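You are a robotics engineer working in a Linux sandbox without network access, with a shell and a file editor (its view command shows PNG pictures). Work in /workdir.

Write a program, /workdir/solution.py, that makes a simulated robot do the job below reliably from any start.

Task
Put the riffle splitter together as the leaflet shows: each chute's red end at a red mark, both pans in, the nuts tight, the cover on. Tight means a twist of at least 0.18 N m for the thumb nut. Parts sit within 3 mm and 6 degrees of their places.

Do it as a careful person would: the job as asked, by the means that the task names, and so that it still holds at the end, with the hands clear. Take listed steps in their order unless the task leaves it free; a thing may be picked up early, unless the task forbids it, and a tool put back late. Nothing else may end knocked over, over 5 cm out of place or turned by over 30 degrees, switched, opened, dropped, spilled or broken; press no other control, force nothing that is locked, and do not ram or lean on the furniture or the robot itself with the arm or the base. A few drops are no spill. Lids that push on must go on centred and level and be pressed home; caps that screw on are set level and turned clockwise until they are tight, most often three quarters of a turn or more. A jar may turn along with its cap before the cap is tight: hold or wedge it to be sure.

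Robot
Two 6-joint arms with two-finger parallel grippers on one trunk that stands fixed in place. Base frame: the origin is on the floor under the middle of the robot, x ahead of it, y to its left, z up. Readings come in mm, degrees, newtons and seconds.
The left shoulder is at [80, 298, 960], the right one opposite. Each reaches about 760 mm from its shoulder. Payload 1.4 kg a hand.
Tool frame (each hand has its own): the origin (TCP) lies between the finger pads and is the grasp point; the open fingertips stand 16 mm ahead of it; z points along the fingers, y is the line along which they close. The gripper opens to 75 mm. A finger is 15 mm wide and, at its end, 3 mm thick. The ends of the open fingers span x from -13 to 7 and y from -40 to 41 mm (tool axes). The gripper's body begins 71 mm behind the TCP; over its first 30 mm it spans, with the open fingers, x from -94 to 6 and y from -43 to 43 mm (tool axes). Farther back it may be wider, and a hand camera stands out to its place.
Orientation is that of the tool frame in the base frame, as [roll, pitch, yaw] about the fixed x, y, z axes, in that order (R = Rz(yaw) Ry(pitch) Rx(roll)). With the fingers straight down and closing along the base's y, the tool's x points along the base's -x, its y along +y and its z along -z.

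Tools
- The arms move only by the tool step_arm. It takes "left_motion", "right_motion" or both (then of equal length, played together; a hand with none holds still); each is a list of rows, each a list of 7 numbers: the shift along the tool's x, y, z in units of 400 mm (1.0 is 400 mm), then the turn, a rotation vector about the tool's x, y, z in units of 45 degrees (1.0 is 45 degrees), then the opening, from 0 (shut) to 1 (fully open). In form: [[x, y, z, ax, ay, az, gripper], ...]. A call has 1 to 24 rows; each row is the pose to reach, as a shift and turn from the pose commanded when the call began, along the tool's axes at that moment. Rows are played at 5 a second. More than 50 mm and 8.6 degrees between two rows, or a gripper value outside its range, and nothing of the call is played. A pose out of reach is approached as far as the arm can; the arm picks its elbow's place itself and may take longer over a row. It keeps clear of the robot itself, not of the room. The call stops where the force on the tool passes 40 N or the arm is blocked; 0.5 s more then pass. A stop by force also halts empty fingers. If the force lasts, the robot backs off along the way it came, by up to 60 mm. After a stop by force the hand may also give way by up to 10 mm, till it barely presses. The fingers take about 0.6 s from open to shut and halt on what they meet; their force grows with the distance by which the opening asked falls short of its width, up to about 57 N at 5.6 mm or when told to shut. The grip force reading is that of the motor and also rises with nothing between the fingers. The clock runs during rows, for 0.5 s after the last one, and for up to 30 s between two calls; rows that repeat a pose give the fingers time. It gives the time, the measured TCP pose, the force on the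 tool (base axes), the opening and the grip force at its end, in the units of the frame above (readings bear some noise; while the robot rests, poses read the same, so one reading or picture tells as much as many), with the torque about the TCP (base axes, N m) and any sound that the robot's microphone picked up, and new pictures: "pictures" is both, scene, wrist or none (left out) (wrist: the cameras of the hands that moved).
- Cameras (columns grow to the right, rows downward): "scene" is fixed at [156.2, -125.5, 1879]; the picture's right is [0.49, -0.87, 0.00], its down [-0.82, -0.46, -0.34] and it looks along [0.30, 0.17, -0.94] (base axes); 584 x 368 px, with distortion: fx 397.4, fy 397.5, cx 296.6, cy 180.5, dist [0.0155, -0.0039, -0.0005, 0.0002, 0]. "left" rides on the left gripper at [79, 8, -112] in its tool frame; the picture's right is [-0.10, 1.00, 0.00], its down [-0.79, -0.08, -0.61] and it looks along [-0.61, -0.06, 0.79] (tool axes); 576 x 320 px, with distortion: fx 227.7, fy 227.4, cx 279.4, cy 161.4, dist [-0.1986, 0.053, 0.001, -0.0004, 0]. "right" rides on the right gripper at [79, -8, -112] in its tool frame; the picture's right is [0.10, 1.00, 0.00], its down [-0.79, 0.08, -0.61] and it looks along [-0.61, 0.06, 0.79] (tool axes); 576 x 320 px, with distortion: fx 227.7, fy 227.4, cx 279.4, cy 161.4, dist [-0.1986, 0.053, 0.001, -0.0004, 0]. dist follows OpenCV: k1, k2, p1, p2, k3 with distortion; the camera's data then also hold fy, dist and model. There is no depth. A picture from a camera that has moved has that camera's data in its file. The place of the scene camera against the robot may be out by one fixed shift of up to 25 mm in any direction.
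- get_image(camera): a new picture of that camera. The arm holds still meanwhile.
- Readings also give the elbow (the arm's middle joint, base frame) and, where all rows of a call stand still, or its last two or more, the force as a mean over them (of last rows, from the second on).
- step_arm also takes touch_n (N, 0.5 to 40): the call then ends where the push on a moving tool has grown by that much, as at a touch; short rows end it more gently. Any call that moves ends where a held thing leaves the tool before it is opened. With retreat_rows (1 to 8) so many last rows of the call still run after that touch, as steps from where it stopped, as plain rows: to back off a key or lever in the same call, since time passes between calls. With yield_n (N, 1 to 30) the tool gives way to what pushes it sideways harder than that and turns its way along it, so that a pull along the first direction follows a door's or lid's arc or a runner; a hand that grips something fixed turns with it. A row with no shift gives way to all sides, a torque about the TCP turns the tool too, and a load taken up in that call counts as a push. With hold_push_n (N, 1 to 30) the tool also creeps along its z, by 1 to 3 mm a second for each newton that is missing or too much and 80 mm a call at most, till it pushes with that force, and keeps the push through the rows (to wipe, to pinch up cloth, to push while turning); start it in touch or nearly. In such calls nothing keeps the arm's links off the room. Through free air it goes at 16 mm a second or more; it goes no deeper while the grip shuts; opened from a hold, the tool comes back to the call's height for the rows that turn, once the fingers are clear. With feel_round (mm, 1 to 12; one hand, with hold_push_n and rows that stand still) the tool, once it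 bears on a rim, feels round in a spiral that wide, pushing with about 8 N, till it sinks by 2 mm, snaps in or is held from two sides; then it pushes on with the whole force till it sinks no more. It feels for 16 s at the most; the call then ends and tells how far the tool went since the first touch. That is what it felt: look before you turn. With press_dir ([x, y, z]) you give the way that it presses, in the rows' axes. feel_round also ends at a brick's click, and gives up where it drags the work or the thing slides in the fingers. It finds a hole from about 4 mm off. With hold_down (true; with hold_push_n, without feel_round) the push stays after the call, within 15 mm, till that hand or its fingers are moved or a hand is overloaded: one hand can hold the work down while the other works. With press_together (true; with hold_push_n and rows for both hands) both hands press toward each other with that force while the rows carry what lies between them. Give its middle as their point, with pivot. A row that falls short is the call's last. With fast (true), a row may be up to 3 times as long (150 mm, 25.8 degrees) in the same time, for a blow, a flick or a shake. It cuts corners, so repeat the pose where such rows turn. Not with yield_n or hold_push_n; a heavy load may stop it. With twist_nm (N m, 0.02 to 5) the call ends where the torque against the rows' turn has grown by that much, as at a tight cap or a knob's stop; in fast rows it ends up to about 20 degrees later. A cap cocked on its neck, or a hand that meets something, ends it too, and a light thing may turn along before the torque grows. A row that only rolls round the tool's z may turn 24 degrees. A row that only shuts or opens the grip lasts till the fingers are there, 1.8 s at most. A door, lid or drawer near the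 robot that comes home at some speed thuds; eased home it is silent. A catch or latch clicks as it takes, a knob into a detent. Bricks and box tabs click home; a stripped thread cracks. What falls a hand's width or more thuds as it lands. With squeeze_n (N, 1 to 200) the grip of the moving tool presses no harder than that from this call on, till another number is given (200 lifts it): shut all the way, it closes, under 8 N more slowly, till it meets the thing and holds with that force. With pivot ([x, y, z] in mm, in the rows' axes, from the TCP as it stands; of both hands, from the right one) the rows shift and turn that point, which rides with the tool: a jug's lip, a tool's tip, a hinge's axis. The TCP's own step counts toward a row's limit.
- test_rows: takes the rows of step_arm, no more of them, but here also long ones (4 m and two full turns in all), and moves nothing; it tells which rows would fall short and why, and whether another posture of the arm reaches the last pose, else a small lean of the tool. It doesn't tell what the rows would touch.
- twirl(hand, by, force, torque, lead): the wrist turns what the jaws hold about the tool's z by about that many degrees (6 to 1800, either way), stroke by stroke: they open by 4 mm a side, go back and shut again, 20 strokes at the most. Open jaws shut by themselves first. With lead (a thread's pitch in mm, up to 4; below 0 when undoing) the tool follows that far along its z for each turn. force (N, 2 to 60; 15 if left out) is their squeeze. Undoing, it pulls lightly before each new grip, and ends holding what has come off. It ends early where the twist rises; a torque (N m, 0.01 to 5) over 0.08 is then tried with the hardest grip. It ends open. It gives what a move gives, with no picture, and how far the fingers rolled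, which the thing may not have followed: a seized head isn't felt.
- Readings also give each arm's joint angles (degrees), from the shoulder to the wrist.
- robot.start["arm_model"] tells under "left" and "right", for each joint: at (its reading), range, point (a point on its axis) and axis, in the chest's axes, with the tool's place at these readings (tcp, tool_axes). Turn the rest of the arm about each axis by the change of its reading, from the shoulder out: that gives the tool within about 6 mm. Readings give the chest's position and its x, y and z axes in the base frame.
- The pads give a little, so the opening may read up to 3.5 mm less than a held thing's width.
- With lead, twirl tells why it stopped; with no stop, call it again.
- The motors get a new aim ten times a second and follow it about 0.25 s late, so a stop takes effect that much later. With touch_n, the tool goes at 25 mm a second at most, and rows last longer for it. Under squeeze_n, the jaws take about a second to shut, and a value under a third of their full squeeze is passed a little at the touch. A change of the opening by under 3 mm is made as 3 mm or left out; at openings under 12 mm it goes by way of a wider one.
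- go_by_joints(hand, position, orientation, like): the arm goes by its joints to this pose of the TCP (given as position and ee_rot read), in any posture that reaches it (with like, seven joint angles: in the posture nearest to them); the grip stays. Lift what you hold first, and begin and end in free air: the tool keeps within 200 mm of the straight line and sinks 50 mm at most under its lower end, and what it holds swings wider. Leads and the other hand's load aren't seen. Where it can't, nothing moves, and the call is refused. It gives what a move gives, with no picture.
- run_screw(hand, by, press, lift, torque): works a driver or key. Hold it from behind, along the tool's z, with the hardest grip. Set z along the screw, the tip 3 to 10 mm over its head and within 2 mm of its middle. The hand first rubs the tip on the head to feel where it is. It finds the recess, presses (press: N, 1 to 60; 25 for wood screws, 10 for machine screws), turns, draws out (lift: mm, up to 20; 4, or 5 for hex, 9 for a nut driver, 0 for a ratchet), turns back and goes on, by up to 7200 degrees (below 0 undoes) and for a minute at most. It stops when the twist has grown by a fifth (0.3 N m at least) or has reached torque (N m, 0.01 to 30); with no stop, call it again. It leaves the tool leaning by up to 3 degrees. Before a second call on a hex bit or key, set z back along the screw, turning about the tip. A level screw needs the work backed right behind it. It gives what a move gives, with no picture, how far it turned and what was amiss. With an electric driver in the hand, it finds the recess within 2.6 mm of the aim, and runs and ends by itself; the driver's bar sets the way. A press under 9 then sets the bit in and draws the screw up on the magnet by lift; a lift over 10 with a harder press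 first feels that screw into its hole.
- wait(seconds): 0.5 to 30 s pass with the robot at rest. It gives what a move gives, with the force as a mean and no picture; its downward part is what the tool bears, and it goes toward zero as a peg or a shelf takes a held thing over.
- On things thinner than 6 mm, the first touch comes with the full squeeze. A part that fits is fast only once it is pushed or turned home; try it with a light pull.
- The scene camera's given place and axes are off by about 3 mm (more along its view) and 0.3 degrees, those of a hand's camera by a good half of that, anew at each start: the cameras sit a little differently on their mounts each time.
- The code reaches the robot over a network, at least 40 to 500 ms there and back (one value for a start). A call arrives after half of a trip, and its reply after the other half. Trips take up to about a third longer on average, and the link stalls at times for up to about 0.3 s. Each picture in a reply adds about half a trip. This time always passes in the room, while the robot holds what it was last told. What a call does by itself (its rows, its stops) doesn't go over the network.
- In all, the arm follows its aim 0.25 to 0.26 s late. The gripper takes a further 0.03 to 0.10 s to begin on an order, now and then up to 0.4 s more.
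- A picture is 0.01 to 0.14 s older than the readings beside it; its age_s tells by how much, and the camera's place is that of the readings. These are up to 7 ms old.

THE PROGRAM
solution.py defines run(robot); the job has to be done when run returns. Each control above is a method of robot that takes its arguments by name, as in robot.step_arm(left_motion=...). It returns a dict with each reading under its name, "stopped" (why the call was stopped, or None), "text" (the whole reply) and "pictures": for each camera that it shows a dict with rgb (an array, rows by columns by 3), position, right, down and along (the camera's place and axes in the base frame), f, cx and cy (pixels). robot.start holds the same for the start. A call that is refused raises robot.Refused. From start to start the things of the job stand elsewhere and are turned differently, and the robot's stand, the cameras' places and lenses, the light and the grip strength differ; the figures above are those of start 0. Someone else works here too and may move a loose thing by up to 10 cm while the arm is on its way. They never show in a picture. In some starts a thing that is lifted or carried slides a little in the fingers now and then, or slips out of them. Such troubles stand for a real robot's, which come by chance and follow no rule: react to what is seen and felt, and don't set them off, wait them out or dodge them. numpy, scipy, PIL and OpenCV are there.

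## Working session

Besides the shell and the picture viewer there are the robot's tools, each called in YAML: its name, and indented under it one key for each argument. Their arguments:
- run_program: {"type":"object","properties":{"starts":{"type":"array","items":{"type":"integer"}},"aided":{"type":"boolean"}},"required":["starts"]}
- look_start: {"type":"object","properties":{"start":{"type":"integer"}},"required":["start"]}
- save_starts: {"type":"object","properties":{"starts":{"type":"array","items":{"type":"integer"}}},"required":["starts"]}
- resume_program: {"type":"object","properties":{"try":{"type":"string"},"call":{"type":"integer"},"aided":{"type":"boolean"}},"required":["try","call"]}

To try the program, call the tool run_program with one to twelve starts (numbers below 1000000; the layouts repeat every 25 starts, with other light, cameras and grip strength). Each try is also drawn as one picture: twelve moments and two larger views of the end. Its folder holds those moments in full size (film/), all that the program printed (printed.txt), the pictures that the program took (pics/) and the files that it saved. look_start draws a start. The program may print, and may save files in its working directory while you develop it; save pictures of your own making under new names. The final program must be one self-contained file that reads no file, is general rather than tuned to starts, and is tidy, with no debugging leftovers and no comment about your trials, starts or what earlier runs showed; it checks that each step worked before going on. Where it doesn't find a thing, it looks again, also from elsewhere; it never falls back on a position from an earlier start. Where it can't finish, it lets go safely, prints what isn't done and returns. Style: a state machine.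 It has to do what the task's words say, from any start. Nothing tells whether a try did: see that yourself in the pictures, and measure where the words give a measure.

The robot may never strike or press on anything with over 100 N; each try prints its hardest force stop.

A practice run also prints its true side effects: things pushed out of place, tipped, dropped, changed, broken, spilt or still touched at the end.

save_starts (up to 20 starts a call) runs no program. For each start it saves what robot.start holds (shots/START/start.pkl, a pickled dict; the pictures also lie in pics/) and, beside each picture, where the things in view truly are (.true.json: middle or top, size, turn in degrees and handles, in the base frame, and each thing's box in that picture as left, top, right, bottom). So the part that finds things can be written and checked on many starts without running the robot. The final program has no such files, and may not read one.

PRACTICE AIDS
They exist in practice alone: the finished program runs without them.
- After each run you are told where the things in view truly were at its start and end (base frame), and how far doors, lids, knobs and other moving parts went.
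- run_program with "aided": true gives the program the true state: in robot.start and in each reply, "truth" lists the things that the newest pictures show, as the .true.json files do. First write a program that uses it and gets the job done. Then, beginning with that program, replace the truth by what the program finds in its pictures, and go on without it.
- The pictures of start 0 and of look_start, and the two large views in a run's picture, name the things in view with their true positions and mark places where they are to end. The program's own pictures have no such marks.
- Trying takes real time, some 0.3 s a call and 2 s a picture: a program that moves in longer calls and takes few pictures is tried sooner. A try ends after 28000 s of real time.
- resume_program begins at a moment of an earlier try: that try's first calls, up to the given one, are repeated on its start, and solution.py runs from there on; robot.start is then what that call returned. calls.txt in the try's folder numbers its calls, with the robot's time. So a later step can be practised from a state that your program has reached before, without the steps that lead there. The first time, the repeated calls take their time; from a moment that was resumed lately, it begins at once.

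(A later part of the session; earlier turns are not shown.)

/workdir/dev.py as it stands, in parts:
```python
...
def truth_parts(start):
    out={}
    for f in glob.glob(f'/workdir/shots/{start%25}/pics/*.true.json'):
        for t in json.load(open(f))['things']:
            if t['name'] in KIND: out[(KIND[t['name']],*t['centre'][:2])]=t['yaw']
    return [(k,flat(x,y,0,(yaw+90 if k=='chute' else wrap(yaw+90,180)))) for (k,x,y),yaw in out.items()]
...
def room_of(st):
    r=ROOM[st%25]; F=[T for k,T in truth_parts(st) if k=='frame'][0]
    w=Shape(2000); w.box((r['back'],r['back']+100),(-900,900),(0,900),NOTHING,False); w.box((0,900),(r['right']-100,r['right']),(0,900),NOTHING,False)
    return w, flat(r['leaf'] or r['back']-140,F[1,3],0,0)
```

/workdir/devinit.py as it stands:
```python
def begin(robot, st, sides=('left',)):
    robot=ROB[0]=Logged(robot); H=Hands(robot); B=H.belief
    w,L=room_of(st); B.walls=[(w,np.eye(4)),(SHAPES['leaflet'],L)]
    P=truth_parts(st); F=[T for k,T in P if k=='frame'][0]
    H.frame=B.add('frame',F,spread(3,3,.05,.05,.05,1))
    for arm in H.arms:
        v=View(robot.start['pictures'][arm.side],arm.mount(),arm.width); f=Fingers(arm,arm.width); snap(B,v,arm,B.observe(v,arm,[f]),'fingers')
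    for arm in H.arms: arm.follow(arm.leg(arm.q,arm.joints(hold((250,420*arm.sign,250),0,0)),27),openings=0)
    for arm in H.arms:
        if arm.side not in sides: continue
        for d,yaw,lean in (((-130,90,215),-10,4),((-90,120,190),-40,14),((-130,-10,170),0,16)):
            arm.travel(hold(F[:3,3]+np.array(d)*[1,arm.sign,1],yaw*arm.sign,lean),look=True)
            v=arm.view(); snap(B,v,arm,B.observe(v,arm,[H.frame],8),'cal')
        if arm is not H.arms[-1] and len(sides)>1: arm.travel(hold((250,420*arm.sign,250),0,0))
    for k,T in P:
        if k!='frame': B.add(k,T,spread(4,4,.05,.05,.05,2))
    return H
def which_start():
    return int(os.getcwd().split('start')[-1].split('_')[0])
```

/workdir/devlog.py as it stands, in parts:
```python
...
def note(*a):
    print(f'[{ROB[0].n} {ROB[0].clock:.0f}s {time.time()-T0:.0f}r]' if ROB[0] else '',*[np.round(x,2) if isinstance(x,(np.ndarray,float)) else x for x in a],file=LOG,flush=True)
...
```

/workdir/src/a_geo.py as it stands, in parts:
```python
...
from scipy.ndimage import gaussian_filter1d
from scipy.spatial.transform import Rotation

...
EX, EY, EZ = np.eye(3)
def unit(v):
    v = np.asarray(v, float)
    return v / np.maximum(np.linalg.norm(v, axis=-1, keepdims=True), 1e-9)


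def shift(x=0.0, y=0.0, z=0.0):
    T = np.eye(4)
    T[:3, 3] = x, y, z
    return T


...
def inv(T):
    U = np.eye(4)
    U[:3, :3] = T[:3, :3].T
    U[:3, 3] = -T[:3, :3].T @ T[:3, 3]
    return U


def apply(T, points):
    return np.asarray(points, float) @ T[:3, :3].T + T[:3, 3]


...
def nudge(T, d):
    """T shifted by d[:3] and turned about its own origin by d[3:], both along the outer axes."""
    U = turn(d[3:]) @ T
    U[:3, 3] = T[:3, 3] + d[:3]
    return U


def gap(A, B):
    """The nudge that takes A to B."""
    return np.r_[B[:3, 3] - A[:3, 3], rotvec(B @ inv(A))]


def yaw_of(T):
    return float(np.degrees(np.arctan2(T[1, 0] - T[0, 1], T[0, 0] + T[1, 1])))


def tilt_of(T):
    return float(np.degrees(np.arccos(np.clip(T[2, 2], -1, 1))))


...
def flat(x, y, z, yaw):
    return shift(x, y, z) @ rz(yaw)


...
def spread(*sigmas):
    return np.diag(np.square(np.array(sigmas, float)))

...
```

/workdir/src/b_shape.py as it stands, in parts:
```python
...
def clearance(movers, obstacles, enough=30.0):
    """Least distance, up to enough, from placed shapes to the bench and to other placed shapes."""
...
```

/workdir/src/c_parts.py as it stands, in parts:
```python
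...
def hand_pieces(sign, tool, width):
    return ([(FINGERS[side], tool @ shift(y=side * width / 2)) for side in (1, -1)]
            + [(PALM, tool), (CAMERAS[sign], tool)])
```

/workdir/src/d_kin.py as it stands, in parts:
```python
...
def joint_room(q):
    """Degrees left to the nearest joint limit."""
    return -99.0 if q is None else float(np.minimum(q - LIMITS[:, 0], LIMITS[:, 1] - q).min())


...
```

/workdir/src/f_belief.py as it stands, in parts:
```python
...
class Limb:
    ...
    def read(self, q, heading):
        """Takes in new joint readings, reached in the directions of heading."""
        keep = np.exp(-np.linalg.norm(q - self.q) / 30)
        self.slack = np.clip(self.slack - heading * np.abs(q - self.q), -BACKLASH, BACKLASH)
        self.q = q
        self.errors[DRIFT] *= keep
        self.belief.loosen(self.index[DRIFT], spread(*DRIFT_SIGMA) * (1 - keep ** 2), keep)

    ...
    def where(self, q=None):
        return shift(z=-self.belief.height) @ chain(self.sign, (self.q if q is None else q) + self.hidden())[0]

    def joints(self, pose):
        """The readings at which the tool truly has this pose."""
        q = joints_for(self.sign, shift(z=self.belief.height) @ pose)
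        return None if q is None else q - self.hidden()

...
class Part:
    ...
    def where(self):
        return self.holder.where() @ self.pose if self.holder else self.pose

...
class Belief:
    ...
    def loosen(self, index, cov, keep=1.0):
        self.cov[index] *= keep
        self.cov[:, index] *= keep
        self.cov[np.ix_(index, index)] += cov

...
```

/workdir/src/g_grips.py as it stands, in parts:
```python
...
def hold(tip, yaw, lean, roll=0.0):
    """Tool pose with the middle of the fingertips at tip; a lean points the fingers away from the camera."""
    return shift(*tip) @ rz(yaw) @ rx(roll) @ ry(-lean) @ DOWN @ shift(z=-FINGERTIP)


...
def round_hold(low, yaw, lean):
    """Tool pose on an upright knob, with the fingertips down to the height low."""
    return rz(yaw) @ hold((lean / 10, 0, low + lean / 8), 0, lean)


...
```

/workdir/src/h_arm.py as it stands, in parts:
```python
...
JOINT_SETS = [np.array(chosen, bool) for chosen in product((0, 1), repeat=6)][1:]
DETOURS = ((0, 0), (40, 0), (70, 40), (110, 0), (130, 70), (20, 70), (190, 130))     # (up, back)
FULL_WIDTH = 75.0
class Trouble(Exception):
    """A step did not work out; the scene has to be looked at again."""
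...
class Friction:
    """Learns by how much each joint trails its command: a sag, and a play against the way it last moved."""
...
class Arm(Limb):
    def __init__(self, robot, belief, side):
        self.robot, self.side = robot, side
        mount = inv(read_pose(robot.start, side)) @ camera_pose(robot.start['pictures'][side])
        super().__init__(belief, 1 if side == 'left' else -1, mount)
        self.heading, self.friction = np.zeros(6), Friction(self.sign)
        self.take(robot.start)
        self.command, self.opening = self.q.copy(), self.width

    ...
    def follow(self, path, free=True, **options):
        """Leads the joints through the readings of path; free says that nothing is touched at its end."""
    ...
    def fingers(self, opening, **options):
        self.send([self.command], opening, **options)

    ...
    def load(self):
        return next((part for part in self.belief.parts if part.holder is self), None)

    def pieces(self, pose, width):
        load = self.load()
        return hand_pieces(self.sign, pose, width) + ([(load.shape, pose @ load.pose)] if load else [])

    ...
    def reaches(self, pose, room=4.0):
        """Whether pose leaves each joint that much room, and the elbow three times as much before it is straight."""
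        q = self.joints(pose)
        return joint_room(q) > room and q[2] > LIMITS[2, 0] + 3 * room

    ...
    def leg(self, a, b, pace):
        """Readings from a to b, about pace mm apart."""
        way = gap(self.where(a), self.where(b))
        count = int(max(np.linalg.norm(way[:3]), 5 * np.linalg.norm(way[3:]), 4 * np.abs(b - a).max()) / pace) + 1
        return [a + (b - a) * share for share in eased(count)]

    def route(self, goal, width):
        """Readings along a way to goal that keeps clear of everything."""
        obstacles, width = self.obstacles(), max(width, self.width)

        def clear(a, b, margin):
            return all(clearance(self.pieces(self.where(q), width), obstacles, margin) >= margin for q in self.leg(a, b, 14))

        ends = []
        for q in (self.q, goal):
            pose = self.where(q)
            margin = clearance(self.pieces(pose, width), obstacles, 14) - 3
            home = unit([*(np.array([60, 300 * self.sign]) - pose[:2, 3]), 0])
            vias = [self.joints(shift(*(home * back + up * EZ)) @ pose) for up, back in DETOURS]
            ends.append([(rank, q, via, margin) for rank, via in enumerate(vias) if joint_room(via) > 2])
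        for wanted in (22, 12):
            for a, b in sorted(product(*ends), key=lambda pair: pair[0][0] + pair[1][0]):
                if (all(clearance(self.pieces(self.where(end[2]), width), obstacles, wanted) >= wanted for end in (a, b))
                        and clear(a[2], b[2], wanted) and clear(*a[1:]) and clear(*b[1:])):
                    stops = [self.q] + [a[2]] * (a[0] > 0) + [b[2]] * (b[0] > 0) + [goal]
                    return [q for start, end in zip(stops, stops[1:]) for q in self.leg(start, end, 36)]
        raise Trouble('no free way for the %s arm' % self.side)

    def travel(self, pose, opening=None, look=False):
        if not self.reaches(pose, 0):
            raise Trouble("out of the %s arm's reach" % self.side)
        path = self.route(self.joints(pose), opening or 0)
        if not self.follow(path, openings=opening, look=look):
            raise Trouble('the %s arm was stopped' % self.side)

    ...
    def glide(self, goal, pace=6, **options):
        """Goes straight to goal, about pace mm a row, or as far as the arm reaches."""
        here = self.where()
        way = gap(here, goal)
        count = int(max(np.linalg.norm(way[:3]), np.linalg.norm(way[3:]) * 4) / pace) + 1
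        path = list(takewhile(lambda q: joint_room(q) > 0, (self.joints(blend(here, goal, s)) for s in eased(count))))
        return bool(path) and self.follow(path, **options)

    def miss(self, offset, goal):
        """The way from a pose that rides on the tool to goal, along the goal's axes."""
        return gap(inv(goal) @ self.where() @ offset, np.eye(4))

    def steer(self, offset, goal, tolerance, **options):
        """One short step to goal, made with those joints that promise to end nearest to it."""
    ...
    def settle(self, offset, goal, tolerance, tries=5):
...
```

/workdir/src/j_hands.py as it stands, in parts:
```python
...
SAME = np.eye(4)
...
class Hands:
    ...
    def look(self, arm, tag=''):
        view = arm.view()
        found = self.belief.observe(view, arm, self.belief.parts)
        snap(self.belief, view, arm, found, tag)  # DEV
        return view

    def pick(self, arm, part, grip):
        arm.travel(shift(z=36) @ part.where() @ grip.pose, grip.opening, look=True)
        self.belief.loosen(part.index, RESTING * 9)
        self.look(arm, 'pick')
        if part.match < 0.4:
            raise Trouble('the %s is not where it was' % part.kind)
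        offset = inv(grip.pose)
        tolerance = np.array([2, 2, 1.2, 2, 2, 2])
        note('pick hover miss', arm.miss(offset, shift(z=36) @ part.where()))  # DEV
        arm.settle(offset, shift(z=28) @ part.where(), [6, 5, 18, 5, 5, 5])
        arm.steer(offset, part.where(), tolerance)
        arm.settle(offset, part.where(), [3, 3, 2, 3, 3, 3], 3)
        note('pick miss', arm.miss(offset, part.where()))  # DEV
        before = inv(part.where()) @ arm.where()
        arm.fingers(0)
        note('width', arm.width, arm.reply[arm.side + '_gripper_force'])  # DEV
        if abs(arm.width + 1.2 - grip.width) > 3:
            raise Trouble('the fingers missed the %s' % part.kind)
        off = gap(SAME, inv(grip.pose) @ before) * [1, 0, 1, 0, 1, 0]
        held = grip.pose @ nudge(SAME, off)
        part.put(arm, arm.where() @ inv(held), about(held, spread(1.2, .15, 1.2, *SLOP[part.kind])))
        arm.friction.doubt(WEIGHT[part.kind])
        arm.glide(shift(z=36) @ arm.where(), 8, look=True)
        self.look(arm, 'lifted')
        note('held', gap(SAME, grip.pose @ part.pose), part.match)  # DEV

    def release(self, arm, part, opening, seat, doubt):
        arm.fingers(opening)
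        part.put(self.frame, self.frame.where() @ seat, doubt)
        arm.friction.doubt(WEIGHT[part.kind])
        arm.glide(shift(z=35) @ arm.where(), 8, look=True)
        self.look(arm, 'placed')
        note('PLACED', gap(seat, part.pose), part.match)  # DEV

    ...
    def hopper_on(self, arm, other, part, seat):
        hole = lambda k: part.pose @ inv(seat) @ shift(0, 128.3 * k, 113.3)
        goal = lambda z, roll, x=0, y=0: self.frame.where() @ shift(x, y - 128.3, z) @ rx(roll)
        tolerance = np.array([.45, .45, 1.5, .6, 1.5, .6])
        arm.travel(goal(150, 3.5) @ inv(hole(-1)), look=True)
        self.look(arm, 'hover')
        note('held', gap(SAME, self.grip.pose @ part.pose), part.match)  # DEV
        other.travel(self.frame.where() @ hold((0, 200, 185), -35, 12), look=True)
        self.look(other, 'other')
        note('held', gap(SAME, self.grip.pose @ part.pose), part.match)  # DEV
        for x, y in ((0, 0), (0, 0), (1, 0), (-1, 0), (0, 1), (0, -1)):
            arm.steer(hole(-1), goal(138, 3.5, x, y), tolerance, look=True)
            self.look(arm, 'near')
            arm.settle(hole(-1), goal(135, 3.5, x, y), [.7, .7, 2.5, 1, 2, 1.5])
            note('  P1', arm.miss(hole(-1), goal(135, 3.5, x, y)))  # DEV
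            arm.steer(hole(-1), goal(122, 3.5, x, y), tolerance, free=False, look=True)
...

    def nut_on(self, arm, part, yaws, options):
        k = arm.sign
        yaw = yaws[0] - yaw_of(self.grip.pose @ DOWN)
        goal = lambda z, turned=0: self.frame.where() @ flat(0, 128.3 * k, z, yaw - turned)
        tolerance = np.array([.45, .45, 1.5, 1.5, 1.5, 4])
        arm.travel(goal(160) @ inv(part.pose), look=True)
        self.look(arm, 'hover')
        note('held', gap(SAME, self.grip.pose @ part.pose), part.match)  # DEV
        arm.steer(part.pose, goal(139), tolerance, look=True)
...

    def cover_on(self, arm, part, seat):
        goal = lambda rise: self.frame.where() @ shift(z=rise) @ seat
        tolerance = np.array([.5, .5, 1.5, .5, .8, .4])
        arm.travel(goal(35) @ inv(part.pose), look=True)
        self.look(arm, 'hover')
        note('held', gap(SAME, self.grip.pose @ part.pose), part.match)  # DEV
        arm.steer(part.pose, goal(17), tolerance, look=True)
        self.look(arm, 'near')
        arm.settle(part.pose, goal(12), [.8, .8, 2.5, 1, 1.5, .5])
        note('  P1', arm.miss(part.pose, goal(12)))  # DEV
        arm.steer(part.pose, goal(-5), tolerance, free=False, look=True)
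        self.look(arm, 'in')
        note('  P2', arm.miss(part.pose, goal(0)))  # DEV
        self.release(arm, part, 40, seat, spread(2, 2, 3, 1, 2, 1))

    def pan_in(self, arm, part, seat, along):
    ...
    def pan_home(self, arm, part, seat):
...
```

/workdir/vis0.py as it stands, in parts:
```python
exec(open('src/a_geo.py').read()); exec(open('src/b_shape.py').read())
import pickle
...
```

View /workdir/tmp/a.png

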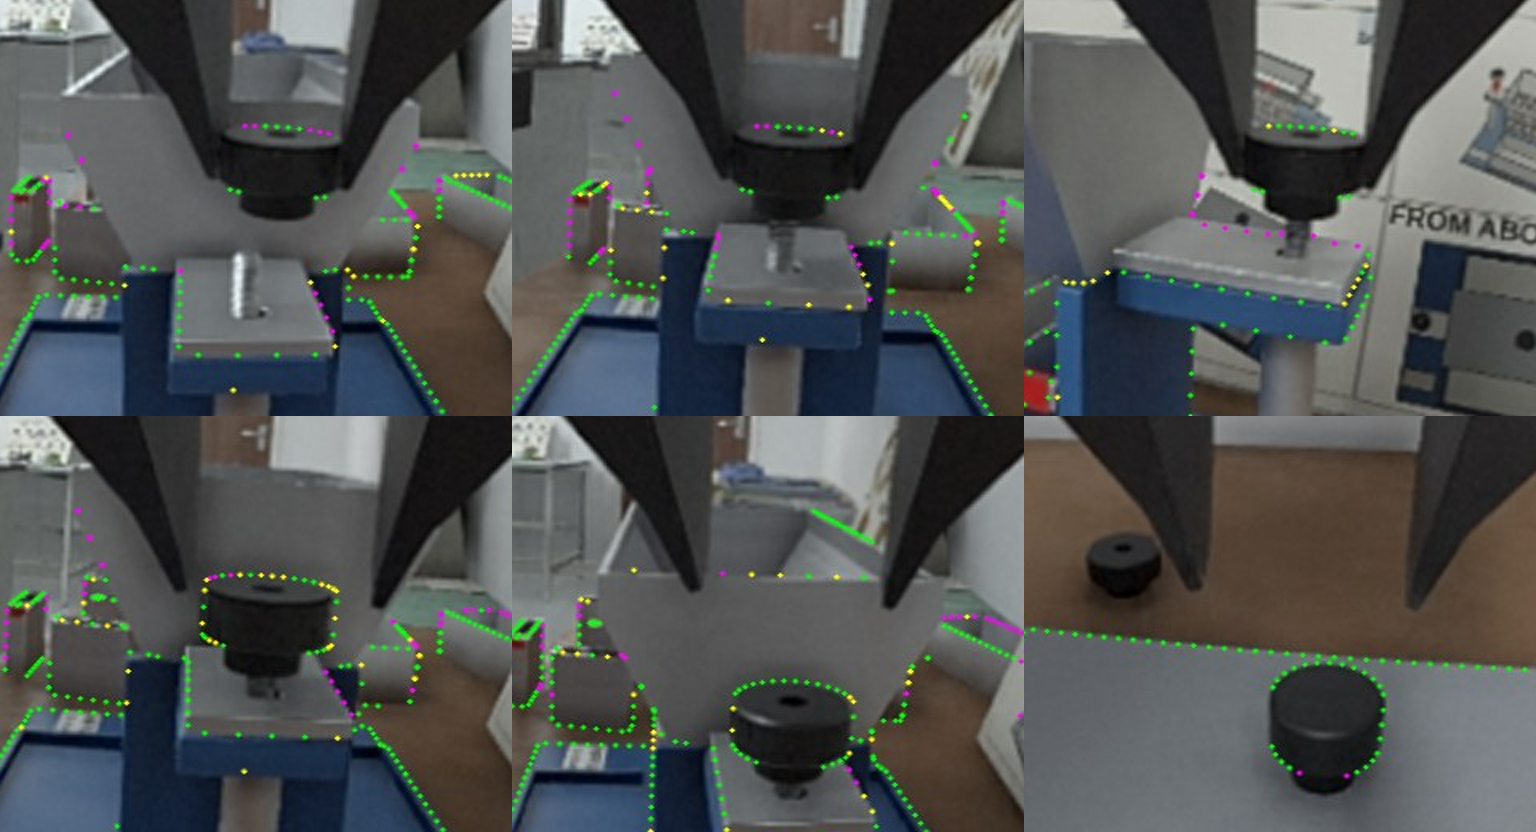

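```bash
cd /workdir; python3 - <<'E'
import re
p='src/h_arm.py'; s=open(p).read()
a=s.index('    def route(self'); b=s.index('    def travel(self')
s=s[:a]+'''    def waypoints(self, goal):
        """Readings to choose a way from, and for each the end (0 or 1) that it is a short step from."""
        nodes, ends = [self.q, goal], [-1, -1]
        for end in (0, 1):
            pose = self.where(nodes[end])
            home = unit([*(np.array([60, 300 * self.sign]) - pose[:2, 3]), 0])
            for up, back, aside in DETOURS:
                nodes.append(self.joints(shift(*(home * back + up * EZ + aside * EY)) @ pose))
                ends.append(end)
        for share, rise in self.chance.uniform((0, 20), (1, 200), (70, 2)):
            between = self.where(self.q + (goal - self.q) * share)
            nodes.append(self.joints(nudge(between, self.chance.normal((-rise / 2, 0, rise, 0, 0, 0), (50, 40, 0, 5, 10, 12)))))
            ends.append(-1)
        keep = [i for i, q in enumerate(nodes) if i < 2 or joint_room(q) > 2]
        return np.array([nodes[i] for i in keep]), np.array(ends)[keep]

    def route(self, goal, width):
        """Readings along the shortest way to goal that keeps clear of everything."""
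        obstacles, width = self.obstacles(), max(width, self.width)

        def room(q, enough):
            return clearance(self.pieces(self.where(q), width), obstacles, enough)

        def clear(a, b, margin):
            steps = self.leg(a, b, 16)[:-1]
            return all(room(q, margin) >= margin for q in steps[2::4] + steps[::4] + steps[1::2])

        for wanted in (22, 14, 14, 8, 8):
            nodes, ends = self.waypoints(goal)
            rooms = np.array([room(q, wanted) for q in nodes])
            margins = np.full((len(nodes), len(nodes)), float(wanted))
            for end in (0, 1):
                margins[end, ends == end] = margins[ends == end, end] = min(rooms[end], 14) - 3
            if np.abs(goal - self.q).max() < 8:
                margins[0, 1] = min(*rooms[:2], 14) - 3
            costs = np.linalg.norm((nodes[:, None] - nodes) * (7, 6, 5, 4, 3, 3), axis=2) + 40
            costs[np.minimum.outer(rooms, rooms) < margins] = 0
            known = set()
            for _ in range(120):
                onward = dijkstra(costs.T, indices=1, return_predecessors=True)[1]
                if onward[0] < 0:
                    break
                legs = [(0, onward[0])]
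                while legs[-1][1] != 1:
                    legs.append((legs[-1][1], onward[legs[-1][1]]))
                for i, j in set(legs) - known:
                    if not clear(nodes[i], nodes[j], margins[i, j]):
                        costs[i, j] = 0
                        break
                    known.add((i, j))
                else:
                    return [q for i, j in legs for q in self.leg(nodes[i], nodes[j], 36)]
        raise Trouble('no free way for the %s arm' % self.side)

    def viewpoint(self, point, yaw, lean, distance):
        """The free pose that points the fingers at point most nearly in this way."""
        obstacles = self.obstacles()
        options = product(range(-90, 91, 15), range(0, 56, 8), (1, 1.3, 1.7, 2.2))
        for y, l, k in sorted(options, key=lambda o: abs(o[0] - yaw) / 30 + abs(o[1] - lean) / 15 + 2 * o[2]):
            pose = hold(point, y, l) @ shift(z=-k * distance)
            if self.reaches(pose) and clearance(self.pieces(pose, self.width), obstacles, 28) >= 28:
                return pose
        raise Trouble('no place for the %s camera' % self.side)

'''+s[b:]
s=s.replace("DETOURS = ((0, 0), (40, 0), (70, 40), (110, 0), (130, 70), (20, 70), (190, 130))     # (up, back)",
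"DETOURS = ((30, 0, 0), (55, 0, 0), (100, 0, 0), (45, 25, 0), (70, 45, 0), (130, 70, 0), (20, 70, 0), (190, 130, 0),\n           (25, 0, 70), (25, 0, -70), (40, 30, 120), (40, 30, -120))                  # up, back, to the left")
s=s.replace("self.heading, self.friction = np.zeros(6), Friction(self.sign)","self.heading, self.friction, self.chance = np.zeros(6), Friction(self.sign), np.random.default_rng(0)")
open(p,'w').write(s)
p='src/a_geo.py'; s=open(p).read()
s=s.replace("from scipy.spatial","from scipy.sparse.csgraph import dijkstra\nfrom scipy.spatial"); open(p,'w').write(s)
p='src/j_hands.py'; s=open(p).read()
s=s.replace("other.travel(self.frame.where() @ hold((0, 200, 185), -35, 12), look=True)","other.travel(other.viewpoint(apply(self.frame.where(), (0, 128, 131)), -40, 24, 70), look=True)")
s=s.replace("if part.match < 0.4:","if part.match < 0.25:")
a=s.index('    def nut_on('); b=s.index('    def cover_on(')
s=s[:a]+'''    def nut_on(self, arm, part, seat):
        goal = lambda z: self.frame.where() @ shift(z=z - seat[2, 3]) @ seat
        tolerance = np.array([.45, .45, 1.5, 1.5, 1.5, 4])
        arm.travel(goal(160) @ inv(part.pose), look=True)
        self.look(arm, 'hover')
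        note('held', gap(SAME, self.grip.pose @ part.pose), part.match)  # DEV
        arm.steer(part.pose, goal(139), tolerance, look=True)
        self.look(arm, 'near')
        arm.settle(part.pose, goal(135), [.7, .7, 2.5, 2, 2, 6])
        note('  P1', arm.miss(part.pose, goal(135)))  # DEV
        for _ in range(3):
            arm.steer(part.pose, goal(120), tolerance, free=False, look=True)
            self.look(arm, 'in')
            note('  P2', arm.miss(part.pose, goal(120)))  # DEV
            if arm.miss(part.pose, goal(120))[2] > -5:
                break
        self.release(arm, part, 40, shift(z=123 - seat[2, 3]) @ seat, spread(.5, .5, 3, 1, 1, .1))

    def strokes(self, arm, part):
        obstacles, best = arm.obstacles(part), []
        for lean in (10, 18, 25, 32, 40, 47):
            run = []
            for yaw in range(130, -131, -10):
                pose = self.frame.where() @ shift(0, part.pose[1, 3], 116.8) @ round_hold(5, yaw, lean)
                free = (arm.reaches(pose, 5) and arm.reaches(shift(z=25) @ pose, 3)
                        and clearance(hand_pieces(arm.sign, pose, 38), obstacles, 4) > 3)
                run = run + [(yaw, lean)] if free else []
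                best = max(best, run, key=len)
        note('strokes', best[0], best[-1])  # DEV
        return best

    def tighten(self, arm, part, squeeze, count):
        run = self.strokes(arm, part)
        stud = lambda z: self.frame.where() @ shift(0, np.sign(part.pose[1, 3]) * 128.3, z)
        tool = lambda z, i: stud(z) @ round_hold(5, *run[i])
        arm.travel(tool(part.pose[2, 3] + 22, 0), 38, look=True)
        self.look(arm, 'above')
        for stroke in range(count):
            z = part.pose[2, 3]
            arm.settle(inv(round_hold(5, *run[0])), stud(z), [2, 2, 1.5, 3, 3, 6], 3)
            arm.fingers(0, squeeze_n=squeeze)
            width = arm.width
            arm.follow([arm.joints(tool(z - 1.5, i)) for i in range(1, len(run))], free=False)
            m = arm.miss(inv(round_hold(5, *run[-1])), stud(z - 1.5))
            note('  s', stroke, 'z', z, m.round(1), 'M', arm.reply[arm.side + '_moment'], arm.reply[arm.side + '_contact_force'], width, arm.width, arm.reply[arm.side + '_gripper_force'], 'lag', (arm.command - arm.q).round(1))  # DEV
            arm.fingers(38)
            arm.follow([arm.joints(tool(z, i)) for i in range(len(run) - 2, -1, -1)], look=True)
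            self.belief.loosen(part.index, spread(.1, .1, .7, .1, .1, 0))
            self.look(arm, 'open')
        arm.glide(shift(z=25) @ arm.where())

'''+s[b:]
open(p,'w').write(s)
E
cat > solution.py <<'E'
exec(open('/workdir/dev.py').read()); exec(open('/workdir/devlog.py').read()); exec(open('/workdir/devinit.py').read())
def choose(H,arm,parts,G,test):
    for g in sorted(G,key=lambda g:g.cost):
        for p in parts:
            U=p.where()@g.pose
            if arm.reaches(U,5) and arm.reaches(shift(z=36)@U,3):
                t=test(g)
                if t is not None and clearance(hand_pieces(arm.sign,U,g.opening),arm.obstacles(p),8)>5:
                    H.grip=g; note('===',p.kind,p.where()[:2,3],'lean',tilt_of(g.pose@DOWN),'tip',g.pose[:3,3]); return p,g,t
    raise Trouble('no option')
def fits(H,arm,p,g,seats,ups,w=12,need=5):
    for S in seats:
        T=H.frame.where()@S@g.pose
        if all(arm.reaches(shift(z=h)@T,5) for h in ups) and (need is None or clearance(hand_pieces(arm.sign,T,w),arm.obstacles(p),8)>need): return S
def pans(H):
    arm=H.left; B=H.belief; near,far=sorted([p for p in B.parts if p.kind=='pan'],key=lambda p:p.pose[0,3])
    G=[g for g in GRIPS['pan'] if abs(g.pose[1,3])>80]
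    p,g,S=choose(H,arm,[near],G,lambda g:fits(H,arm,near,g,[flat(62,68,15,y) for y in (0,180)],(0,30)))
    S=flat(62,0,7.4,yaw_of(S)); H.pick(arm,p,g); H.pan_in(arm,p,S,68); H.pan_home(arm,p,S)
    p,g,S=choose(H,arm,[far],G,lambda g:fits(H,arm,far,g,[flat(-62,0,7.4,y) for y in (0,180)],(0,38)))
    H.pick(arm,p,g); H.pan_in(arm,p,S,0)
def top(H,squeeze):
    arm=H.right; B=H.belief; get=lambda k:[p for p in B.parts if p.kind==k]
    h=get('hopper')[0]
    p,g,S=choose(H,arm,[h],[g for g in GRIPS['hopper'] if g.pose[1,3]<0 and g.pose[0,0]<0],lambda g:fits(H,arm,h,g,[flat(0,0,113.3,0)],(0,45)))
    H.pick(arm,p,g); H.hopper_on(arm,H.left,p,S); H.left.travel(hold((250,420,250),0,0))
    p,g,S=choose(H,arm,get('nut'),GRIPS['nut'],lambda g:fits(H,arm,None,g,[flat(0,-128.3,120,y) for y in range(0,360,15)],(0,40),40,3))
    H.pick(arm,p,g); H.nut_on(arm,p,S); H.tighten(arm,p,squeeze,28)
def run(robot):
    st=which_start(); T={1:10,3:18,12:30,0:200}
    H=begin(robot,st,('left','right') if st in T else ('left',))
    try: top(H,T[st]) if st in T else pans(H)
    except Trouble as e: note('TROUBLE',e)
    note('robot real',ROB[0].t)
E
cat > t15.py <<'E'
exec(open('dev.py').read())
class R: pass
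for st in (1,13):
    r=R(); r.start=pickle.load(open(f'shots/{st}/start.pkl','rb')); H=Hands(r); B=H.belief
    w,L=room_of(st); B.walls=[(w,np.eye(4)),(SHAPES['leaflet'],L)]
    for k,T in truth_parts(st): B.add(k,T,spread(1,1,1,1,1,1))
    F=[p for p in B.parts if p.kind=='frame'][0].pose; a=H.left
    for T in (hold((F[0,3]-130,F[1,3]-10,170),0,16),hold((250,420,250),0,0),F@hold((62,150,40),0,30),F@hold((-62,90,40),0,10),a.viewpoint(apply(F,(0,128,131)),-40,24,70)):
        t=time.time()
        try: p=a.route(a.joints(T),0); print(len(p),round(time.time()-t,2)); a.q=p[-1]
        except Exception as e: print(e,time.time()-t)
E
python3 t15.py
```

```text
17 0.26
15 0.16
15 0.13
17 0.25
14 0.18
17 0.09
15 0.08
15 0.12
12 0.22
10 0.16
```

run_program:
  starts: [0,1,3,12,2,13,5,20]

```text
start 0: the program ran to its end; ended at 559 s after 216 calls; force stops 0; side effects: none; picture: runs/013_start0/film.png
truly, at the start (base frame, mm): splitter frame middle [513.0, 34.0, 805.0], turned -92.0 degrees; chute middle [364.0, 160.0, 765.0], turned 175.0 degrees; chute middle [380.0, 222.0, 765.0], turned 85.0 degrees; chute middle [379.0, 289.0, 765.0], turned 72.0 degrees; chute middle [384.0, 345.0, 765.0], turned -109.0 degrees; chute middle [411.0, 417.0, 765.0], turned 94.0 degrees; chute middle [481.0, 234.0, 765.0], turned -176.0 degrees; chute middle [478.0, 283.0, 765.0], turned 90.0 degrees; chute middle [454.0, 326.0, 765.0], turned -119.0 degrees; chute middle [475.0, 378.0, 765.0], turned -83.0 degrees; chute middle [457.0, 470.0, 765.0], turned 115.0 degrees; catch pan middle [551.0, 309.0, 761.0], turned -91.0 degrees; catch pan middle [698.0, 376.0, 761.0], turned -119.0 degrees; hopper middle [422.0, -292.0, 763.0], turned 91.0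 degrees; dust cover middle [564.0, -236.0, 756.0], turned -91.0 degrees; thumb nut middle [672.0, -215.0, 748.0], turned 116.0 degrees
truly, at the end (base frame, mm): splitter frame middle [512.0, 34.0, 805.0], turned -93.0 degrees; chute middle [364.0, 160.0, 765.0], turned 175.0 degrees; chute middle [380.0, 222.0, 765.0], turned 85.0 degrees; chute middle [379.0, 289.0, 765.0], turned 72.0 degrees; chute middle [384.0, 345.0, 765.0], turned -109.0 degrees; chute middle [411.0, 417.0, 765.0], turned 94.0 degrees; chute middle [481.0, 234.0, 765.0], turned -176.0 degrees; chute middle [478.0, 283.0, 765.0], turned 90.0 degrees; chute middle [454.0, 326.0, 765.0], turned -119.0 degrees; chute middle [475.0, 378.0, 765.0], turned -83.0 degrees; chute middle [457.0, 470.0, 765.0], turned 115.0 degrees; catch pan middle [551.0, 309.0, 761.0], turned -91.0 degrees; catch pan middle [698.0, 376.0, 761.0], turned -119.0 degrees; hopper middle [513.0, 34.0, 876.0], turned 87.0 degrees; dust cover middle [564.0, -236.0, 756.0], turned -91.0 degrees; thumb nut middle [507.0, -94.0, 865.0], turned 33.0 degrees

start 1: the program ran to its end; ended at 139 s after 75 calls; force stops 0; side effects: none; picture: runs/013_start1/film.png
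truly, at the start (base frame, mm): splitter frame middle [500.0, -49.0, 805.0], turned 102.0 degrees; chute middle [387.0, 136.0, 765.0], turned -88.0 degrees; chute middle [381.0, 182.0, 765.0], turned 69.0 degrees; chute middle [397.0, 235.0, 765.0], turned 89.0 degrees; chute middle [371.0, 282.0, 765.0], turned -103.0 degrees; chute middle [407.0, 358.0, 765.0], turned -84.0 degrees; chute middle [520.0, 139.0, 765.0], turned -83.0 degrees; chute middle [601.0, 137.0, 765.0], turned 91.0 degrees; chute middle [472.0, 245.0, 765.0], turned -87.0 degrees; chute middle [482.0, 286.0, 765.0], turned -85.0 degrees; chute middle [512.0, 355.0, 765.0], turned 178.0 degrees; catch pan middle [580.0, 260.0, 761.0], turned -80.0 degrees; catch pan middle [689.0, 309.0, 761.0], turned 84.0 degrees; hopper middle [392.0, -404.0, 763.0], turned -90.0 degrees; dust cover middle [519.0, -450.0, 756.0], turned -82.0 degrees; thumb nut middle [573.0, -268.0, 748.0], turned -137.0 degrees
truly, at the end (base frame, mm): splitter frame middle [500.0, -49.0, 805.0], turned 102.0 degrees; chute middle [387.0, 136.0, 765.0], turned -88.0 degrees; chute middle [397.0, 235.0, 765.0], turned 89.0 degrees; chute middle [371.0, 282.0, 765.0], turned -103.0 degrees; chute middle [407.0, 358.0, 765.0], turned -84.0 degrees; chute middle [520.0, 139.0, 765.0], turned -83.0 degrees; chute middle [601.0, 137.0, 765.0], turned 91.0 degrees; chute middle [472.0, 245.0, 765.0], turned -87.0 degrees; chute middle [482.0, 286.0, 765.0], turned -85.0 degrees; chute middle [512.0, 355.0, 765.0], turned 178.0 degrees; catch pan middle [580.0, 260.0, 761.0], turned -80.0 degrees; catch pan middle [689.0, 309.0, 761.0], turned 84.0 degrees; hopper middle [503.0, -50.0, 885.0], turned -79.0 degrees; dust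 cover middle [519.0, -450.0, 756.0], turned -82.0 degrees; thumb nut middle [573.0, -268.0, 748.0], turned -137.0 degrees; thumb nut middle [705.0, -409.0, 748.0], turned -54.0 degrees

start 3: the program ran to its end; ended at 552 s after 215 calls; force stops 0; side effects: none; picture: runs/013_start3/film.png
truly, at the start (base frame, mm): splitter frame middle [503.0, -72.0, 805.0], turned -97.0 degrees; chute middle [376.0, 135.0, 765.0], turned -79.0 degrees; chute middle [370.0, 173.0, 765.0], turned 95.0 degrees; chute middle [399.0, 224.0, 765.0], turned 104.0 degrees; chute middle [381.0, 265.0, 765.0], turned -82.0 degrees; chute middle [404.0, 368.0, 765.0], turned 112.0 degrees; chute middle [457.0, 116.0, 765.0], turned 109.0 degrees; chute middle [477.0, 163.0, 765.0], turned 108.0 degrees; chute middle [479.0, 215.0, 765.0], turned -88.0 degrees; chute middle [453.0, 310.0, 765.0], turned 65.0 degrees; chute middle [496.0, 410.0, 765.0], turned -3.0 degrees; catch pan middle [572.0, 243.0, 761.0], turned -87.0 degrees; catch pan middle [696.0, 269.0, 761.0], turned -101.0 degrees; hopper middle [428.0, -439.0, 763.0], turned -88.0 degrees; dust cover middle [543.0, -370.0, 756.0], turned -90.0 degrees; thumb nut middle [624.0, -267.0, 748.0], turned 179.0 degrees
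truly, at the end (base frame, mm): splitter frame middle [503.0, -73.0, 805.0], turned -97.0 degrees; chute middle [376.0, 135.0, 765.0], turned -79.0 degrees; chute middle [370.0, 173.0, 765.0], turned 95.0 degrees; chute middle [399.0, 224.0, 765.0], turned 104.0 degrees; chute middle [381.0, 265.0, 765.0], turned -82.0 degrees; chute middle [404.0, 368.0, 765.0], turned 112.0 degrees; chute middle [457.0, 116.0, 765.0], turned 109.0 degrees; chute middle [477.0, 163.0, 765.0], turned 108.0 degrees; chute middle [479.0, 215.0, 765.0], turned -88.0 degrees; chute middle [453.0, 310.0, 765.0], turned 65.0 degrees; chute middle [496.0, 410.0, 765.0], turned -3.0 degrees; catch pan middle [572.0, 243.0, 761.0], turned -87.0 degrees; catch pan middle [696.0, 269.0, 761.0], turned -101.0 degrees; hopper middle [503.0, -73.0, 876.0], turned -98.0 degrees; dust cover middle [543.0, -370.0, 756.0], turned -90.0 degrees; thumb nut middle [486.0, -199.0, 865.0], turned 179.0 degrees

start 12: the program ran to its end; ended at 603 s after 216 calls; force stops 0; side effects: none; picture: runs/013_start12/film.png
truly, at the start (base frame, mm): splitter frame middle [499.0, -46.0, 805.0], turned -81.0 degrees; chute middle [400.0, 133.0, 765.0], turned -92.0 degrees; chute middle [403.0, 212.0, 765.0], turned 105.0 degrees; chute middle [338.0, 178.0, 765.0], turned -175.0 degrees; chute middle [376.0, 284.0, 765.0], turned -80.0 degrees; chute middle [394.0, 346.0, 765.0], turned 75.0 degrees; chute middle [482.0, 142.0, 765.0], turned -96.0 degrees; chute middle [496.0, 184.0, 765.0], turned 96.0 degrees; chute middle [494.0, 218.0, 765.0], turned -92.0 degrees; chute middle [498.0, 303.0, 765.0], turned -155.0 degrees; chute middle [460.0, 377.0, 765.0], turned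 -43.0 degrees; catch pan middle [578.0, 255.0, 761.0], turned -85.0 degrees; catch pan middle [715.0, 249.0, 761.0], turned -73.0 degrees; hopper middle [401.0, -436.0, 763.0], turned -92.0 degrees; dust cover middle [544.0, -501.0, 756.0], turned 86.0 degrees; thumb nut middle [554.0, -235.0, 748.0], turned 88.0 degrees
truly, at the end (base frame, mm): splitter frame middle [500.0, -47.0, 805.0], turned -81.0 degrees; chute middle [400.0, 133.0, 765.0], turned -92.0 degrees; chute middle [403.0, 212.0, 765.0], turned 105.0 degrees; chute middle [338.0, 178.0, 765.0], turned -175.0 degrees; chute middle [376.0, 284.0, 765.0], turned -80.0 degrees; chute middle [394.0, 346.0, 765.0], turned 75.0 degrees; chute middle [482.0, 142.0, 765.0], turned -96.0 degrees; chute middle [496.0, 184.0, 765.0], turned 96.0 degrees; chute middle [494.0, 218.0, 765.0], turned -92.0 degrees; chute middle [498.0, 303.0, 765.0], turned -155.0 degrees; chute middle [460.0, 377.0, 765.0], turned -43.0 degrees; catch pan middle [578.0, 255.0, 761.0], turned -85.0 degrees; catch pan middle [715.0, 249.0, 761.0], turned -73.0 degrees; hopper middle [501.0, -48.0, 885.0], turned -82.0 degrees; dust cover middle [544.0, -501.0, 756.0], turned 86.0 degrees; thumb nut middle [520.0, -174.0, 866.0], turned 149.0 degrees

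start 2: the program ran to its end; ended at 145 s after 52 calls; force stops 1, the hardest at 40 N; side effects: xr frame is still touched; picture: runs/013_start2/film.png
truly, at the start (base frame, mm): splitter frame middle [494.0, -76.0, 805.0], turned -81.0 degrees; chute middle [400.0, 132.0, 765.0], turned -88.0 degrees; chute middle [386.0, 168.0, 765.0], turned 93.0 degrees; chute middle [384.0, 257.0, 765.0], turned 49.0 degrees; chute middle [347.0, 341.0, 765.0], turned -130.0 degrees; chute middle [422.0, 418.0, 765.0], turned 127.0 degrees; chute middle [470.0, 135.0, 765.0], turned -101.0 degrees; chute middle [405.0, 207.0, 765.0], turned 80.0 degrees; chute middle [456.0, 289.0, 765.0], turned -68.0 degrees; chute middle [416.0, 346.0, 765.0], turned -75.0 degrees; chute middle [493.0, 366.0, 765.0], turned 4.0 degrees; catch pan middle [559.0, 249.0, 761.0], turned -90.0 degrees; catch pan middle [701.0, 272.0, 761.0], turned 106.0 degrees; hopper middle [404.0, -432.0, 763.0], turned -96.0 degrees; dust cover middle [554.0, -411.0, 756.0], turned -89.0 degrees; thumb nut middle [657.0, -338.0, 748.0], turned -28.0 degrees
truly, at the end (base frame, mm): splitter frame middle [494.0, -77.0, 805.0], turned -81.0 degrees; chute middle [400.0, 132.0, 765.0], turned -88.0 degrees; chute middle [386.0, 168.0, 765.0], turned 93.0 degrees; chute middle [384.0, 257.0, 765.0], turned 49.0 degrees; chute middle [347.0, 341.0, 765.0], turned -130.0 degrees; chute middle [422.0, 418.0, 765.0], turned 127.0 degrees; chute middle [467.0, 155.0, 765.0], turned -63.0 degrees; chute middle [405.0, 207.0, 765.0], turned 80.0 degrees; chute middle [456.0, 289.0, 765.0], turned -68.0 degrees; chute middle [416.0, 346.0, 765.0], turned -75.0 degrees; chute middle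 [493.0, 366.0, 765.0], turned 4.0 degrees; catch pan middle [570.0, -66.0, 774.0], turned -80.0 degrees; catch pan middle [434.0, -88.0, 769.0], turned 99.0 degrees; hopper middle [404.0, -432.0, 763.0], turned -96.0 degrees; dust cover middle [554.0, -411.0, 756.0], turned -89.0 degrees; thumb nut middle [657.0, -338.0, 748.0], turned -28.0 degrees

start 13: the program ran to its end; ended at 125 s after 43 calls; force stops 0; side effects: none; picture: runs/013_start13/film.png
truly, at the start (base frame, mm): splitter frame middle [533.0, -6.0, 805.0], turned -89.0 degrees; chute middle [406.0, 186.0, 765.0], turned -40.0 degrees; chute middle [379.0, 238.0, 765.0], turned 92.0 degrees; chute middle [368.0, 286.0, 765.0], turned -96.0 degrees; chute middle [392.0, 368.0, 765.0], turned 109.0 degrees; chute middle [459.0, 403.0, 765.0], turned 45.0 degrees; chute middle [516.0, 166.0, 765.0], turned -83.0 degrees; chute middle [478.0, 225.0, 765.0], turned 86.0 degrees; chute middle [452.0, 270.0, 765.0], turned 61.0 degrees; chute middle [477.0, 325.0, 765.0], turned -82.0 degrees; chute middle [524.0, 424.0, 765.0], turned -156.0 degrees; catch pan middle [568.0, 290.0, 761.0], turned -90.0 degrees; catch pan middle [687.0, 348.0, 761.0], turned -111.0 degrees; hopper middle [403.0, -384.0, 763.0], turned -93.0 degrees; dust cover middle [524.0, -335.0, 756.0], turned -91.0 degrees; thumb nut middle [623.0, -295.0, 748.0], turned -8.0 degrees
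truly, at the end (base frame, mm): splitter frame middle [533.0, -6.0, 805.0], turned -89.0 degrees; chute middle [406.0, 186.0, 765.0], turned -40.0 degrees; chute middle [379.0, 238.0, 765.0], turned 92.0 degrees; chute middle [368.0, 286.0, 765.0], turned -96.0 degrees; chute middle [392.0, 368.0, 765.0], turned 109.0 degrees; chute middle [459.0, 403.0, 765.0], turned 45.0 degrees; chute middle [516.0, 166.0, 765.0], turned -83.0 degrees; chute middle [478.0, 225.0, 765.0], turned 86.0 degrees; chute middle [452.0, 270.0, 765.0], turned 61.0 degrees; chute middle [477.0, 325.0, 765.0], turned -82.0 degrees; chute middle [524.0, 424.0, 765.0], turned -156.0 degrees; catch pan middle [601.0, -6.0, 774.0], turned -87.0 degrees; catch pan middle [472.0, -6.0, 769.0], turned -90.0 degrees; hopper middle [403.0, -384.0, 763.0], turned -93.0 degrees; dust cover middle [524.0, -335.0, 756.0], turned -91.0 degrees; thumb nut middle [623.0, -295.0, 748.0], turned -8.0 degrees

start 5: the program ran to its end; ended at 112 s after 41 calls; force stops 0; side effects: none; picture: runs/013_start5/film.png
truly, at the start (base frame, mm): splitter frame middle [524.0, 16.0, 805.0], turned -91.0 degrees; chute middle [388.0, 205.0, 765.0], turned -166.0 degrees; chute middle [339.0, 257.0, 765.0], turned 168.0 degrees; chute middle [378.0, 325.0, 765.0], turned 179.0 degrees; chute middle [378.0, 419.0, 765.0], turned -83.0 degrees; chute middle [424.0, 463.0, 765.0], turned 87.0 degrees; chute middle [468.0, 200.0, 765.0], turned 60.0 degrees; chute middle [450.0, 260.0, 765.0], turned -7.0 degrees; chute middle [417.0, 330.0, 765.0], turned 11.0 degrees; chute middle [472.0, 371.0, 765.0], turned -98.0 degrees; chute middle [531.0, 455.0, 765.0], turned -81.0 degrees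; catch pan middle [584.0, 301.0, 761.0], turned -90.0 degrees; catch pan middle [668.0, 350.0, 761.0], turned -92.0 degrees; hopper middle [409.0, -334.0, 763.0], turned -89.0 degrees; dust cover middle [540.0, -257.0, 756.0], turned -88.0 degrees; thumb nut middle [641.0, -255.0, 748.0], turned -99.0 degrees
truly, at the end (base frame, mm): splitter frame middle [524.0, 16.0, 805.0], turned -91.0 degrees; chute middle [388.0, 205.0, 765.0], turned -166.0 degrees; chute middle [339.0, 257.0, 765.0], turned 168.0 degrees; chute middle [378.0, 325.0, 765.0], turned 179.0 degrees; chute middle [378.0, 419.0, 765.0], turned -83.0 degrees; chute middle [424.0, 463.0, 765.0], turned 87.0 degrees; chute middle [468.0, 200.0, 765.0], turned 60.0 degrees; chute middle [450.0, 260.0, 765.0], turned -7.0 degrees; chute middle [417.0, 330.0, 765.0], turned 11.0 degrees; chute middle [472.0, 371.0, 765.0], turned -98.0 degrees; chute middle [531.0, 455.0, 765.0], turned -81.0 degrees; catch pan middle [586.0, 17.0, 777.0], turned -91.0 degrees; catch pan middle [462.0, 13.0, 773.0], turned -92.0 degrees; hopper middle [409.0, -334.0, 763.0], turned -89.0 degrees; dust cover middle [540.0, -257.0, 756.0], turned -88.0 degrees; thumb nut middle [641.0, -255.0, 748.0], turned -99.0 degrees

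start 20: the program ran to its end; ended at 100 s after 32 calls; force stops 0; side effects: none; picture: runs/013_start20/film.png
truly, at the start (base frame, mm): splitter frame middle [485.0, -56.0, 805.0], turned 90.0 degrees; chute middle [379.0, 141.0, 765.0], turned -76.0 degrees; chute middle [408.0, 195.0, 765.0], turned 78.0 degrees; chute middle [411.0, 239.0, 765.0], turned 88.0 degrees; chute middle [370.0, 308.0, 765.0], turned -50.0 degrees; chute middle [365.0, 379.0, 765.0], turned -21.0 degrees; chute middle [473.0, 127.0, 765.0], turned -112.0 degrees; chute middle [478.0, 183.0, 765.0], turned 90.0 degrees; chute middle [478.0, 231.0, 765.0], turned -90.0 degrees; chute middle [445.0, 295.0, 765.0], turned -104.0 degrees; chute middle [445.0, 344.0, 765.0], turned 83.0 degrees; catch pan middle [559.0, 227.0, 761.0], turned -84.0 degrees; catch pan middle [682.0, 255.0, 761.0], turned -99.0 degrees; hopper middle [392.0, -435.0, 763.0], turned -93.0 degrees; dust cover middle [517.0, -328.0, 756.0], turned -89.0 degrees; thumb nut middle [683.0, -328.0, 748.0], turned -94.0 degrees
truly, at the end (base frame, mm): splitter frame middle [484.0, -56.0, 805.0], turned 90.0 degrees; chute middle [379.0, 141.0, 765.0], turned -76.0 degrees; chute middle [408.0, 195.0, 765.0], turned 78.0 degrees; chute middle [411.0, 239.0, 765.0], turned 88.0 degrees; chute middle [370.0, 308.0, 765.0], turned -50.0 degrees; chute middle [365.0, 379.0, 765.0], turned -21.0 degrees; chute middle [468.0, 130.0, 765.0], turned -108.0 degrees; chute middle [478.0, 183.0, 765.0], turned 90.0 degrees; chute middle [478.0, 231.0, 765.0], turned -90.0 degrees; chute middle [445.0, 295.0, 765.0], turned -104.0 degrees; chute middle [445.0, 344.0, 765.0], turned 83.0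 degrees; catch pan middle [556.0, 100.0, 815.0], turned -111.0 degrees; catch pan middle [726.0, 321.0, 761.0], turned -99.0 degrees; hopper middle [392.0, -435.0, 763.0], turned -93.0 degrees; dust cover middle [517.0, -328.0, 756.0], turned -89.0 degrees; thumb nut middle [683.0, -328.0, 748.0], turned -94.0 degrees
```

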